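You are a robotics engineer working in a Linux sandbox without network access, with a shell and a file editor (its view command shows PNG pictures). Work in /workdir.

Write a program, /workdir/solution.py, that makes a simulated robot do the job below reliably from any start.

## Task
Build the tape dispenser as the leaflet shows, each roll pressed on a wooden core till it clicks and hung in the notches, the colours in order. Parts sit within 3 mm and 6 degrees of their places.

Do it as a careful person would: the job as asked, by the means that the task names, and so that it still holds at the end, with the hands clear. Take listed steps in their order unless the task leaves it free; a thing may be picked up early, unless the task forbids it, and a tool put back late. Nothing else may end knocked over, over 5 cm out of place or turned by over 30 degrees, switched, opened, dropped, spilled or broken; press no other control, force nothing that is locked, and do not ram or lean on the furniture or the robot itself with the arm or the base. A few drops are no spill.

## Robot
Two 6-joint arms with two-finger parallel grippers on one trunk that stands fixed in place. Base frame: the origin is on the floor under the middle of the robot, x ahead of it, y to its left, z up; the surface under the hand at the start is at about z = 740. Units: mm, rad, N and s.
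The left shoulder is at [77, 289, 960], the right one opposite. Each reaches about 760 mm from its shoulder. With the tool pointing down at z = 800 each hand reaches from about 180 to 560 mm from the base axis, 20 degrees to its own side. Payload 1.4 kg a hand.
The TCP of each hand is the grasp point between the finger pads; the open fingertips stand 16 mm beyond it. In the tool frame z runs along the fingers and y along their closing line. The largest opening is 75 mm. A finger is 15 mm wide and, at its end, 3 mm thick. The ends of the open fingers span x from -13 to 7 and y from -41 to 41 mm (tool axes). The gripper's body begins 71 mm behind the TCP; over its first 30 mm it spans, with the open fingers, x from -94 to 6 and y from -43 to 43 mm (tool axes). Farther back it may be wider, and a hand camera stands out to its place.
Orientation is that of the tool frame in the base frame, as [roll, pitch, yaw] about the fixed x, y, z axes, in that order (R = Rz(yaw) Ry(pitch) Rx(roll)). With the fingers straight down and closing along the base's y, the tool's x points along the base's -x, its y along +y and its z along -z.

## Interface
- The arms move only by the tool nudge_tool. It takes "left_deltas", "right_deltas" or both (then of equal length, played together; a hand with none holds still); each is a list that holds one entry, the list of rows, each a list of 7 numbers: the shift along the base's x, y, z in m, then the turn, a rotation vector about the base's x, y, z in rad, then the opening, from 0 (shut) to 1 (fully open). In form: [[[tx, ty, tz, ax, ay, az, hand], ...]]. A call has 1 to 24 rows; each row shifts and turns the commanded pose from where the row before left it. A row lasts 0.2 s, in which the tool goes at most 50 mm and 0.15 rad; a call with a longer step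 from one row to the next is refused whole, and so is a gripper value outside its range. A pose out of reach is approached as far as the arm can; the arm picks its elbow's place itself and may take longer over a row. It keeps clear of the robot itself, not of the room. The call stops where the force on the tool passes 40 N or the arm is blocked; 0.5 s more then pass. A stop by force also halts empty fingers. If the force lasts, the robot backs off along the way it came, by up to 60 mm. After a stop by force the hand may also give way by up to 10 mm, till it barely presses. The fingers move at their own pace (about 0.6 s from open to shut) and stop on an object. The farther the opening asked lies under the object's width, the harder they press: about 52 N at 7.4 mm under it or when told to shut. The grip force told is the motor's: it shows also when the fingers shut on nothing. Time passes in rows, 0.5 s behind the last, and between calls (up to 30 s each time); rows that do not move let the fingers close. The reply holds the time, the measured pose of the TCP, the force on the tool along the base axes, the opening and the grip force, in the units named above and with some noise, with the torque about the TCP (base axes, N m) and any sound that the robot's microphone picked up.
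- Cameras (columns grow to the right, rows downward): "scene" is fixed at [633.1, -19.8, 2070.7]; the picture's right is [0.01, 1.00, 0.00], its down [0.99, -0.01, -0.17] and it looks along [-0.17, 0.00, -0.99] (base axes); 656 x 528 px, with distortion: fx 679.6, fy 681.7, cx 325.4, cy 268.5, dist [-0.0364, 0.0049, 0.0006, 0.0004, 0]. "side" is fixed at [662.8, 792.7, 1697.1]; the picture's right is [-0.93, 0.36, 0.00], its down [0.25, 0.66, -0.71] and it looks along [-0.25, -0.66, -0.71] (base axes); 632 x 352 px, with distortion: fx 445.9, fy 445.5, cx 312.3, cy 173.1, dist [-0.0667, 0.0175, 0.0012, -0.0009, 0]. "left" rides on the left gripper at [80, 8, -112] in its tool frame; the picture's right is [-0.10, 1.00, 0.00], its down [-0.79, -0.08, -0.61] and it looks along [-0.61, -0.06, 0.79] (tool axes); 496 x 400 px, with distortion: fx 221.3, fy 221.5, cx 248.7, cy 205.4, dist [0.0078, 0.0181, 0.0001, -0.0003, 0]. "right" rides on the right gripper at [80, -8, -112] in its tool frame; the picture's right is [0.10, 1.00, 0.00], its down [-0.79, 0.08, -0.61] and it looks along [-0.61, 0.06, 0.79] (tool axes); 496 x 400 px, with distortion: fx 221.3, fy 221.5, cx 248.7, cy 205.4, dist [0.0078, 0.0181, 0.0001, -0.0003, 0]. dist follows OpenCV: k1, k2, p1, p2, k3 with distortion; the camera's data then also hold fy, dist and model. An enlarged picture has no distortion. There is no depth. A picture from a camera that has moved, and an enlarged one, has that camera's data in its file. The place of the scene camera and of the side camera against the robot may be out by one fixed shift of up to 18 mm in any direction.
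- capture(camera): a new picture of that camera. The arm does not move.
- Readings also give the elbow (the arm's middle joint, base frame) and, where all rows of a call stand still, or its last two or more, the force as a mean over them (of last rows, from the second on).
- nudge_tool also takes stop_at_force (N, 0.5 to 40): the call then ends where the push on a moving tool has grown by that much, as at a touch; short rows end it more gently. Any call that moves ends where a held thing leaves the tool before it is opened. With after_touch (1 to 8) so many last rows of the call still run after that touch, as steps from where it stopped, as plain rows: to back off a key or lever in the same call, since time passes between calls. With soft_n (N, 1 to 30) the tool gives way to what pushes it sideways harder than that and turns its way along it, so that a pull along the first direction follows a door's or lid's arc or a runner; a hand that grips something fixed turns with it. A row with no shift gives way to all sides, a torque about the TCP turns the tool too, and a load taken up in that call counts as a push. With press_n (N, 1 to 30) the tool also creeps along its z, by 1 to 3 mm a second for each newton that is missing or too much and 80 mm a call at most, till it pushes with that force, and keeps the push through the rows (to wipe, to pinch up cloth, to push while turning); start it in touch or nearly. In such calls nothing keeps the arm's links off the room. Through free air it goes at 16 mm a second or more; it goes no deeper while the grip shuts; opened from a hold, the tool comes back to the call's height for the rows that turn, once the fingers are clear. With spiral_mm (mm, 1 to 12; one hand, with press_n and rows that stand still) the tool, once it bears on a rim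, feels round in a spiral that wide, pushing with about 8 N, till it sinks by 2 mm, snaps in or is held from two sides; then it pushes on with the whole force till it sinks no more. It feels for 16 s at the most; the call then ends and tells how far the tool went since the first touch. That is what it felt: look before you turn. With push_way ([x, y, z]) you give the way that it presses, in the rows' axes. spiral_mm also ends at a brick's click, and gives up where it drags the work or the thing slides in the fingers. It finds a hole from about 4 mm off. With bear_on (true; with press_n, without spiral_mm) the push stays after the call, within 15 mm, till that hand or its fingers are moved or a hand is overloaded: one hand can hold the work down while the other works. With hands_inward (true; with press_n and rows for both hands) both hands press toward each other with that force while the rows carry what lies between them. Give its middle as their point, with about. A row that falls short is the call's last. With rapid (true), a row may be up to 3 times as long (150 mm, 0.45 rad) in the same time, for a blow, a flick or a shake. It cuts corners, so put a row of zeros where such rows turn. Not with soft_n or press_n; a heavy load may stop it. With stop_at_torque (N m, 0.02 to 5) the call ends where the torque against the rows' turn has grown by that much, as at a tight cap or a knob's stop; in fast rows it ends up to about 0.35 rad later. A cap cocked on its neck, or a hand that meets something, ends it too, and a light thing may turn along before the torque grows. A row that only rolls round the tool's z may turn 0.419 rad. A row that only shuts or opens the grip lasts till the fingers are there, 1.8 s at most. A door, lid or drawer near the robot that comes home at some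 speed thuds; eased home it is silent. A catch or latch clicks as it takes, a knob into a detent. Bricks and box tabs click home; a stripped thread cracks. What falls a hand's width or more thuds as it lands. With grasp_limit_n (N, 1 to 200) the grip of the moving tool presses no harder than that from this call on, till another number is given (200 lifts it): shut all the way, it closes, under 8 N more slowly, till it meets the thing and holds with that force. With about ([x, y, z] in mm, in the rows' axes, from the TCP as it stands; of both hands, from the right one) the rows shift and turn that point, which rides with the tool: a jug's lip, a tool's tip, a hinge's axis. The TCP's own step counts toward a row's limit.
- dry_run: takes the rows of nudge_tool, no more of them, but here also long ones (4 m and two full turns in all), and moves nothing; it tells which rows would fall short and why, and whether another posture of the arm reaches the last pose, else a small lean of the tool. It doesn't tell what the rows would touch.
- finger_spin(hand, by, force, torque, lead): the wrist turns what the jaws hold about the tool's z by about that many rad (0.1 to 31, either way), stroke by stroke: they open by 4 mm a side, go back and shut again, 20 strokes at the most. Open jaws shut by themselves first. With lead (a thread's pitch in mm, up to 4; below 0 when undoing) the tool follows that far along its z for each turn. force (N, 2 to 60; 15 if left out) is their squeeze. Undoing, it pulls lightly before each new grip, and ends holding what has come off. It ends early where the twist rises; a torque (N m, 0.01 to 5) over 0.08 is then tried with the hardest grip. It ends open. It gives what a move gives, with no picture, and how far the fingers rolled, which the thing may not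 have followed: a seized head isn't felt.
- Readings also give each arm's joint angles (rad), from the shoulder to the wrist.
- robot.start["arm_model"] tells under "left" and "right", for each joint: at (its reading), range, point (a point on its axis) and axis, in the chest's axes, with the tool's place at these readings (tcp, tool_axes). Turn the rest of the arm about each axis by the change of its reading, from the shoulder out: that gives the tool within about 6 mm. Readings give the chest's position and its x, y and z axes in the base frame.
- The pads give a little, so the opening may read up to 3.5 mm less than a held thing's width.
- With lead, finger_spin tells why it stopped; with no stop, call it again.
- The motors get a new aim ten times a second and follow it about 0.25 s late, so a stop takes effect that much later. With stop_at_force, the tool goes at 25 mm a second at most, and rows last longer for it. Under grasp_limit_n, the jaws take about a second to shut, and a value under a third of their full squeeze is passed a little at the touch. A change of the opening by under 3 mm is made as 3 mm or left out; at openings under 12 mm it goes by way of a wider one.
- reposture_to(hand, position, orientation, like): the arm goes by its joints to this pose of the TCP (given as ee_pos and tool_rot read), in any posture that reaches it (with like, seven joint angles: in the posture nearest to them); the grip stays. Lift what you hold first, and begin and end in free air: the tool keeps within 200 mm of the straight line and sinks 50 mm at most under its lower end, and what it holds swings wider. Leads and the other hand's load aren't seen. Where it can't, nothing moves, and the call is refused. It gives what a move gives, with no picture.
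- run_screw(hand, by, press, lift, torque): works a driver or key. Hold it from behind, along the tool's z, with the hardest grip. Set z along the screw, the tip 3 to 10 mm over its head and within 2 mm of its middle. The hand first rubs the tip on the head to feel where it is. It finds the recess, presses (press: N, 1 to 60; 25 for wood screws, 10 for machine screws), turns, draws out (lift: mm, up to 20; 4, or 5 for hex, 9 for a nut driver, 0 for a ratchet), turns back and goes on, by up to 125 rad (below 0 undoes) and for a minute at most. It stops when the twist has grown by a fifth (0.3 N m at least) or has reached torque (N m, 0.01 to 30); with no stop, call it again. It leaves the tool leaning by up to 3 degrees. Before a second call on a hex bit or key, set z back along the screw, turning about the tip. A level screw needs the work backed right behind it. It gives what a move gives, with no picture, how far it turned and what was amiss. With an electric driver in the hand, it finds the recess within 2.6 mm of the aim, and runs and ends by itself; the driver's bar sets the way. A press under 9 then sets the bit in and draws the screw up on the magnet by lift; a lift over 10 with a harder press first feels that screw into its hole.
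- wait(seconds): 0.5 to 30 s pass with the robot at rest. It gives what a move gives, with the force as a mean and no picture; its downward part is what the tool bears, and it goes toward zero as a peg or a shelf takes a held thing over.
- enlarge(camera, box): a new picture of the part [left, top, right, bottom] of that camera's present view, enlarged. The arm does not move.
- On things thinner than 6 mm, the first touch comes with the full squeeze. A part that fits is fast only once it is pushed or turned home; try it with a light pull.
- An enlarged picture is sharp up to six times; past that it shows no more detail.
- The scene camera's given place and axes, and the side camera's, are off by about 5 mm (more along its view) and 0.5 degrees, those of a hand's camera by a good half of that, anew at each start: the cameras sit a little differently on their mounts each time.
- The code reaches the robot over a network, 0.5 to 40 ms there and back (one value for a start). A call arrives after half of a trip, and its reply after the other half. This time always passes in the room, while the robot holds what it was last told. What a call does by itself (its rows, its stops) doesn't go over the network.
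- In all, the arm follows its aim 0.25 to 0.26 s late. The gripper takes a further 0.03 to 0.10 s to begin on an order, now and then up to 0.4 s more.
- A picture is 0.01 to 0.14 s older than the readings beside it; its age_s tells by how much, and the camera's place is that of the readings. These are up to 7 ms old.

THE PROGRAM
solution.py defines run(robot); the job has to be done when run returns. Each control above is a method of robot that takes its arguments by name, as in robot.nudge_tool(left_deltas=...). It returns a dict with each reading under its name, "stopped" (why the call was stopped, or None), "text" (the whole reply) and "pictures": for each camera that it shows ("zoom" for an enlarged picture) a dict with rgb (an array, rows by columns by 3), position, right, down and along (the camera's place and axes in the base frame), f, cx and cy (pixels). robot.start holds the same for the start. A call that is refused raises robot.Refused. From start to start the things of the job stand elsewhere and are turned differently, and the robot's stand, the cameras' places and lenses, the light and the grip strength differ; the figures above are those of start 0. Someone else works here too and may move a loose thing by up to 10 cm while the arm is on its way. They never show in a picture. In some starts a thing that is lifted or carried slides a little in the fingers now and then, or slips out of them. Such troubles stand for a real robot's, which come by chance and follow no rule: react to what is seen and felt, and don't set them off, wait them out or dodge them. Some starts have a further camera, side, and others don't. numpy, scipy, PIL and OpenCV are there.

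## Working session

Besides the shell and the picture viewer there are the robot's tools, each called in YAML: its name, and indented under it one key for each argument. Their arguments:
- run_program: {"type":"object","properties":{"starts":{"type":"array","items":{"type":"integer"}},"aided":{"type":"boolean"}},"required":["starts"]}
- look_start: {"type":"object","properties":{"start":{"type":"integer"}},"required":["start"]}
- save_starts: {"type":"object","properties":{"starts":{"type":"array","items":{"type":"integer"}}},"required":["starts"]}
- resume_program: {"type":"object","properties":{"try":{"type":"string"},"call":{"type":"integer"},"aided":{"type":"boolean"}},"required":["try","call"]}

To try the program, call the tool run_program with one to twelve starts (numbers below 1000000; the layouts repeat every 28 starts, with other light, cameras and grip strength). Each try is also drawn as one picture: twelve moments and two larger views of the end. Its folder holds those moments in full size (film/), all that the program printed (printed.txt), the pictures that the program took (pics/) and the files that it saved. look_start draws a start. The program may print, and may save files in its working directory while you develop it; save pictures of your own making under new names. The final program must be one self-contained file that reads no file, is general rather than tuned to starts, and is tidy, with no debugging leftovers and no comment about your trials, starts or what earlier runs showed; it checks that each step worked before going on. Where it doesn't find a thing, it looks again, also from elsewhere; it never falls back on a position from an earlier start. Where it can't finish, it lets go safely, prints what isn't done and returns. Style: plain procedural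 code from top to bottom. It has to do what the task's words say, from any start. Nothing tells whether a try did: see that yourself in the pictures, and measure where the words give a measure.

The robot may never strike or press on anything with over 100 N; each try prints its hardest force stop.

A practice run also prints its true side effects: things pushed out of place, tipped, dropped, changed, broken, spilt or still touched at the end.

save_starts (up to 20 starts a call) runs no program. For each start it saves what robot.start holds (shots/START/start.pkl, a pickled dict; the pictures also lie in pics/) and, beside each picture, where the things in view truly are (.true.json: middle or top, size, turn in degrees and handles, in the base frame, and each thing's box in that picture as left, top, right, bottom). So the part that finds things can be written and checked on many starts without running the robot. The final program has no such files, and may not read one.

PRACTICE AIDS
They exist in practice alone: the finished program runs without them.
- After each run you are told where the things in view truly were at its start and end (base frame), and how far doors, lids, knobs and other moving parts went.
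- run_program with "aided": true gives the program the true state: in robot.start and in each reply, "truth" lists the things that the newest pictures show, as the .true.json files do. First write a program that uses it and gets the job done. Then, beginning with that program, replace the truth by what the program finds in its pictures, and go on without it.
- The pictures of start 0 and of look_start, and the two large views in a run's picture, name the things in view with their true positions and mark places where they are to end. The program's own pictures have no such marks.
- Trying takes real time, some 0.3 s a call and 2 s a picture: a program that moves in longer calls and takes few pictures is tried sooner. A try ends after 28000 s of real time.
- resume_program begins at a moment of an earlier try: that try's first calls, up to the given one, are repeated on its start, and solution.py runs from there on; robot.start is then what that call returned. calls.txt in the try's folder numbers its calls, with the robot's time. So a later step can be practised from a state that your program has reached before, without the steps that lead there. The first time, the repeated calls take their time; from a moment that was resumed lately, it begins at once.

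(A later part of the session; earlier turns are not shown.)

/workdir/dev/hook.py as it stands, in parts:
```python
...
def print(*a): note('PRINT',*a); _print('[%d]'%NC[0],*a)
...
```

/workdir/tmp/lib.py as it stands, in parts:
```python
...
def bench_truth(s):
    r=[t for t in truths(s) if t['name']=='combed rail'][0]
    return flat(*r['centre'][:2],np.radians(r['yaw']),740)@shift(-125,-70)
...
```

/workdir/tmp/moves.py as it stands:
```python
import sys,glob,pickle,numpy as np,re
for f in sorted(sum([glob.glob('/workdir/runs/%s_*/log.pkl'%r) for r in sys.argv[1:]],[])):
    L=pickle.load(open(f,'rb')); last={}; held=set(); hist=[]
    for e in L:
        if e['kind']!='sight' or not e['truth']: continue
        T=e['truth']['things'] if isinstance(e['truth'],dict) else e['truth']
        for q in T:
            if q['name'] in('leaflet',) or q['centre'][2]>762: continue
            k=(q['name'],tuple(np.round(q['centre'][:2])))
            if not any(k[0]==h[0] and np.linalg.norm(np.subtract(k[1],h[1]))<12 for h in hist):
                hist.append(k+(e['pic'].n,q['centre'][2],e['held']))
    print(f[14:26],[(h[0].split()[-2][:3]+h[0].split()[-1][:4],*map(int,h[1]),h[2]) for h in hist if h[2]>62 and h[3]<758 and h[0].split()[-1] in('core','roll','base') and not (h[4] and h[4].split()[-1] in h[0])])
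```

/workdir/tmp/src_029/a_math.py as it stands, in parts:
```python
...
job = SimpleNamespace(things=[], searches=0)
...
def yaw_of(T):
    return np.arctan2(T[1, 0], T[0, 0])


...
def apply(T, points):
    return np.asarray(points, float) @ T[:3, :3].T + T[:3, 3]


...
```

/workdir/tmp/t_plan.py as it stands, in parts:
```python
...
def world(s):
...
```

```bash
cd /workdir; python tmp/moves.py 027 028 029 2>&1 | tail -20; cat tmp/t_near.py tmp/t_far.py | cut -c1-220; sed -n 165,191p src/b_camera.py
```

```text
028_start154 [('woocore', 210, -139, 256)]
028_start155 []
028_start158 []
028_start159 []
028_start160 [('taproll', 322, -445, 289), ('taproll', 339, -478, 299)]
028_start161 []
028_start162 [('disbase', 471, -50, 83)]
028_start163 []
029_start168 []
029_start169 []
029_start171 [('disbase', 472, -142, 71)]
029_start172 []
029_start174 []
029_start175 []
029_start176 []
029_start180 [('disbase', 520, 2, 76), ('disbase', 503, -1, 102), ('woocore', 416, -275, 265)]
029_start192 []
029_start193 [('taproll', 284, -307, 324)]
029_start194 [('disbase', 426, -4, 72), ('woocore', 177, -176, 507)]
029_start195 []
exec(open('/workdir/tmp/t_plan.py').read().split("if __name__")[0])
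world(26); B=bench_truth(26); I=inverse(B)
for t in job.cores[1:]+job.rolls: t.lost=True
c=job.cores[0]
for x,y in ((165,-176),(150,-176),(165,0)):
  c.pose=flat(*apply(I,(x,y,740))[:2]); o=[]
  for g in CORE.grips[:13]:
    best=(-99,)
    for a in job.arms:
      for k,spin in enumerate(SPINS):
        tool=c.pose@spin@g.tool; l=links_for(a,tool,0.02)
        if l is not None:
            ab=links_for(a,shift(z=50)@tool,0.0)
            best=max(best,(round(clearance(a,l,g.opening,others(c)),1),a.name[0],round(np.degrees(yaw_of(B@tool))),round(leeway(a,l),2),None if ab is None else round(clearance(a,ab,g.opening,others(c)),1)))
    o.append('%d:%s'%(np.degrees(np.arctan2(g.tool[0,2],-g.tool[2,2])),best))
  print(x,y,'\n   '.join(o).replace('np.float64',''))
exec(open('/workdir/tmp/t_plan.py').read().split("if __name__")[0])
world(12); r=job.rolls[0]; a=job.arms[1]; c=r.pose[:3,3].copy(); out=c[:2]-a.shoulder[:2,3]; D=np.linalg.norm(out); out/=D; yaw0=np.arctan2(out[1],out[0]); print(c,D)
for back in (0,5,10,15,20,25,30):
    r.pose=flat(*(c[:2]-back*out)); print(back,tell(plan_pick(r,[])),end='; ')
print(); r.pose=flat(*c[:2])
for roll in (0,45,90,135,180,-135,-90,-45):
  o=[]
  for tilt in (30,35,40,45,50,55,60,65):
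    best=None
    for dy in np.radians(range(-30,31,10)):
        R=pointing(yaw0+dy,np.radians(tilt))@rz(np.radians(roll))
        # deepest point of the closed fingers 6 mm below the top, underside 2 mm off the near wall
        balls=hand_balls(0)[:2*len(FINGER_BALLS)]; P=balls[:,:3]@R.T; z=9-P[:,2].min(); low=P[P[:,2]+z<15.5]
        tips=apply(pose(R),block((-5,6),(-3,3),[16])); 
        dense=np.concatenate([np.linspace(p,q,30) for p,q in zip(apply(pose(R),block((-5,6),(-3,3),[16])),apply(pose(R),block((-35,6),(-8,8),[-20])))]); low=dense[dense[:,2]+z<15]
        near=(low[:,:2]@out).min(); m=low[:,:2].mean(0); m=m-out*(m@out)
        for extra in range(-30,40,2):
            p=c[:2]+out*(-12.5-near+extra)-m
            l=links_for(a,pose(R,(*p,z)),0.03)
            if l is not None and clearance(a,l,0,others(r))>2: best=max(best or -99,extra)
    o.append('%d:%s'%(tilt,best))
  print(roll,' '.join(o))


def scene_tiles():
    """Enlarged pictures of the whole work area by the scene camera."""
    tiles, size = [], (AREA_HIGH - AREA_LOW) / (3, 2)
    for corner in plane_points(AREA_LOW, AREA_HIGH - 1, size).reshape(-1, 3):
        pixels = project(job.scene, corner + block((-15, size[0] + 15), (-15, size[1] + 15), (0, 30)))
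        low, high = np.clip([pixels.min(0), pixels.max(0)], 0, job.scene.size)
        if np.all(high - low > 40):
            tiles.append(photograph('scene', np.r_[low, high]))
            tiles[-1].pose = job.scene.pose @ inverse(job.scene.told) @ tiles[-1].told
    return tiles


def refine_scene(tiles):
    """Sharpens the scene camera's pose on the grid in its enlarged pictures."""
    found = [grid_lines(tile) for tile in tiles]
    local = [lines[0] @ tile.told[:3, :3].T @ job.scene.told[:3, :3] for lines, tile in zip(found, tiles)]
    away = job.scene.pose[:3, 3] - (*(MAT_LOW + MAT_HIGH) / 2, 0)
    pivot = lever(away)
    pivot[:3, 2] = away / away[2]
    localise(job.scene, (np.concatenate(local, axis=1), np.concatenate([lines[1] for lines in found])),
             job.scene.pose, pivot @ np.diag([6, 6, 15, 0.008, 0.008, 0.015]) ** 2 @ pivot.T)
    for tile in tiles:
        tile.pose = job.scene.pose @ inverse(job.scene.told) @ tile.told
```

```bash
cd /workdir; python tmp/t_far.py; cat > tmp/t_x.py <<'E'
exec(open('/workdir/tmp/t_plan.py').read().split("if __name__")[0])
for s in range(28):
    world(s); B=bench_truth(s)
    f=lambda t: apply(B@t.pose,t.shape.middle)[:2].round().astype(int).tolist()
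    print(s,round(np.degrees(yaw_of(B))),'rail',f(job.rail),'cheeks',f(job.cheeks[0]),f(job.cheeks[4]),'jig',f(job.jig),'minx',min(f(t)[0] for t in job.cores+job.rolls))
E
python tmp/t_x.py | awk 'NR%3==1'
```

```text
[644. 387.   0.] 713.0673180002011
0 --; 5 --; 10 --; 15 --; 20 --; 25 --; 30 --; 
0 30:None 35:None 40:None 45:-26 50:None 55:None 60:None 65:None
45 30:None 35:None 40:None 45:-16 50:-4 55:14 60:24 65:None
90 30:None 35:-26 40:-14 45:2 50:14 55:24 60:32 65:34
0 -135 rail [484, 124] cheeks [624, 108] [522, 6] jig [301, -215] minx 187
3 -135 rail [555, 53] cheeks [695, 37] [593, -65] jig [372, -286] minx 221
6 -90 rail [405, 130] cheeks [515, 217] [515, 73] jig [515, -239] minx 331
9 -135 rail [590, 230] cheeks [730, 214] [628, 112] jig [407, -109] minx 259
12 -90 rail [455, 180] cheeks [565, 267] [565, 123] jig [565, -189] minx 380
15 -135 rail [555, 195] cheeks [695, 179] [593, 77] jig [372, -144] minx 210
18 -135 rail [555, 194] cheeks [695, 178] [593, 76] jig [372, -145] minx 248
21 -90 rail [405, 230] cheeks [515, 317] [515, 173] jig [515, -139] minx 352
24 -135 rail [520, 159] cheeks [660, 143] [558, 41] jig [337, -180] minx 194
27 -90 rail [255, 380] cheeks [365, 467] [365, 323] jig [365, 11] minx 186Traceback (most recent call last):
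  File "/workdir/tmp/t_far.py", line 16, in <module>
    near=(low[:,:2]@out).min(); m=low[:,:2].mean(0); m=m-out*(m@out)
    return umr_minimum(a, axis, None, out, keepdims, initial, where)
ValueError: zero-size array to reduction operation minimum which has no identity
```

```bash
cd /workdir; cat > tmp/t_x.py <<'E'
import re,glob,collections,numpy as np
R=collections.defaultdict(list)
for f in sorted(glob.glob('runs/02[89]_*/debug.txt')):
    L=open(f).read().split('\n'); step=None
    for i,l in enumerate(L):
        if re.match(r'(fit_part|stand_core|hang_roll|press_roll|set_down)',l): step=l.split()[0]+(' '+l.split()[1] if l.startswith('fit') else '')
        m=re.match(r'\s+bear_down \w+ ([\d.]+)',l)
        if m:
            j=i+1
            while j<len(L) and '->' not in L[j]: j+=1
            if j<len(L):
                z=float(L[j].split('[')[1].split()[2]); R[(step,m[1])].append(z)
for k,v in sorted(R.items(),key=str): print(k,len(v),np.sort(v)[[0,len(v)//2]],np.sort(v)[-22:] if len(v)>40 else np.sort(v)[-6:])
E
python tmp/t_x.py | cut -c1-250
```

```text
('fit_part cheek', '3.0') 147 [-1.9 -0.2] [ 5.9  5.9  6.   6.   6.1  6.2  6.3  6.3  6.3  6.4  6.5  6.8  6.9  7.
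  7.1  7.3  7.3  7.5  7.5  7.6 10.  12.7]
('fit_part rail', '3.0') 29 [-1.   0.7] [6.6 6.7 6.9 7.  7.3 7.7]
('hang_roll', '0') 63 [-1.5  1.2] [2.1 2.1 2.4 2.4 2.5 2.6 2.6 2.6 2.6 2.7 3.3 3.4 3.6 3.9 4.5 4.9 5.  5.2
 5.4 5.4 7.2 8.7]
('set_down', '2') 7 [-1.7 -0.9] [-1.  -1.  -0.9 -0.7 -0.6 -0.1]
('stand_core', '15') 64 [-5.4 -0.9] [-0.5 -0.5 -0.5 -0.5 -0.4 -0.3 -0.2 -0.2 -0.1 -0.1 -0.1  0.   0.   0.
  0.1  0.1  0.1  0.1  0.2  0.3  0.5  1.5]
('stand_core', '25') 62 [-4.9 -2. ] [-1.7 -1.6 -1.6 -1.5 -1.5 -1.4 -1.4 -1.4 -1.4 -1.3 -1.2 -0.9 -0.8 -0.7
 -0.6 -0.4 -0.3 -0.3 -0.2 -0.2 -0.1  0. ]
('stand_core', '3.0') 71 [-2.1 -0.8] [ 1.2  1.4  1.4  1.4  1.5  1.9  1.9  2.7  2.8  3.6  4.3 13.9 14.2 15.7
 20.1 21.3 24.  25.2 25.4 25.5 26.  27.8]
('stand_core', '32') 32 [-5.  -2.8] [-1.6 -1.5 -1.4 -1.3 -1.3 -0.5]
('stand_core', '40') 10 [-5.6 -3.9] [-3.9 -3.9 -3.9 -3.2 -2.6 -1.3]
('stand_core', '46') 1 [-9.7 -9.7] [-9.7]
('stand_core', '5') 64 [-2.1  0.3] [0.4 0.4 0.4 0.5 0.5 0.5 0.5 0.6 0.6 0.6 0.7 0.7 0.7 0.7 0.8 0.8 0.9 0.9
 0.9 0.9 1.  2.8]
```

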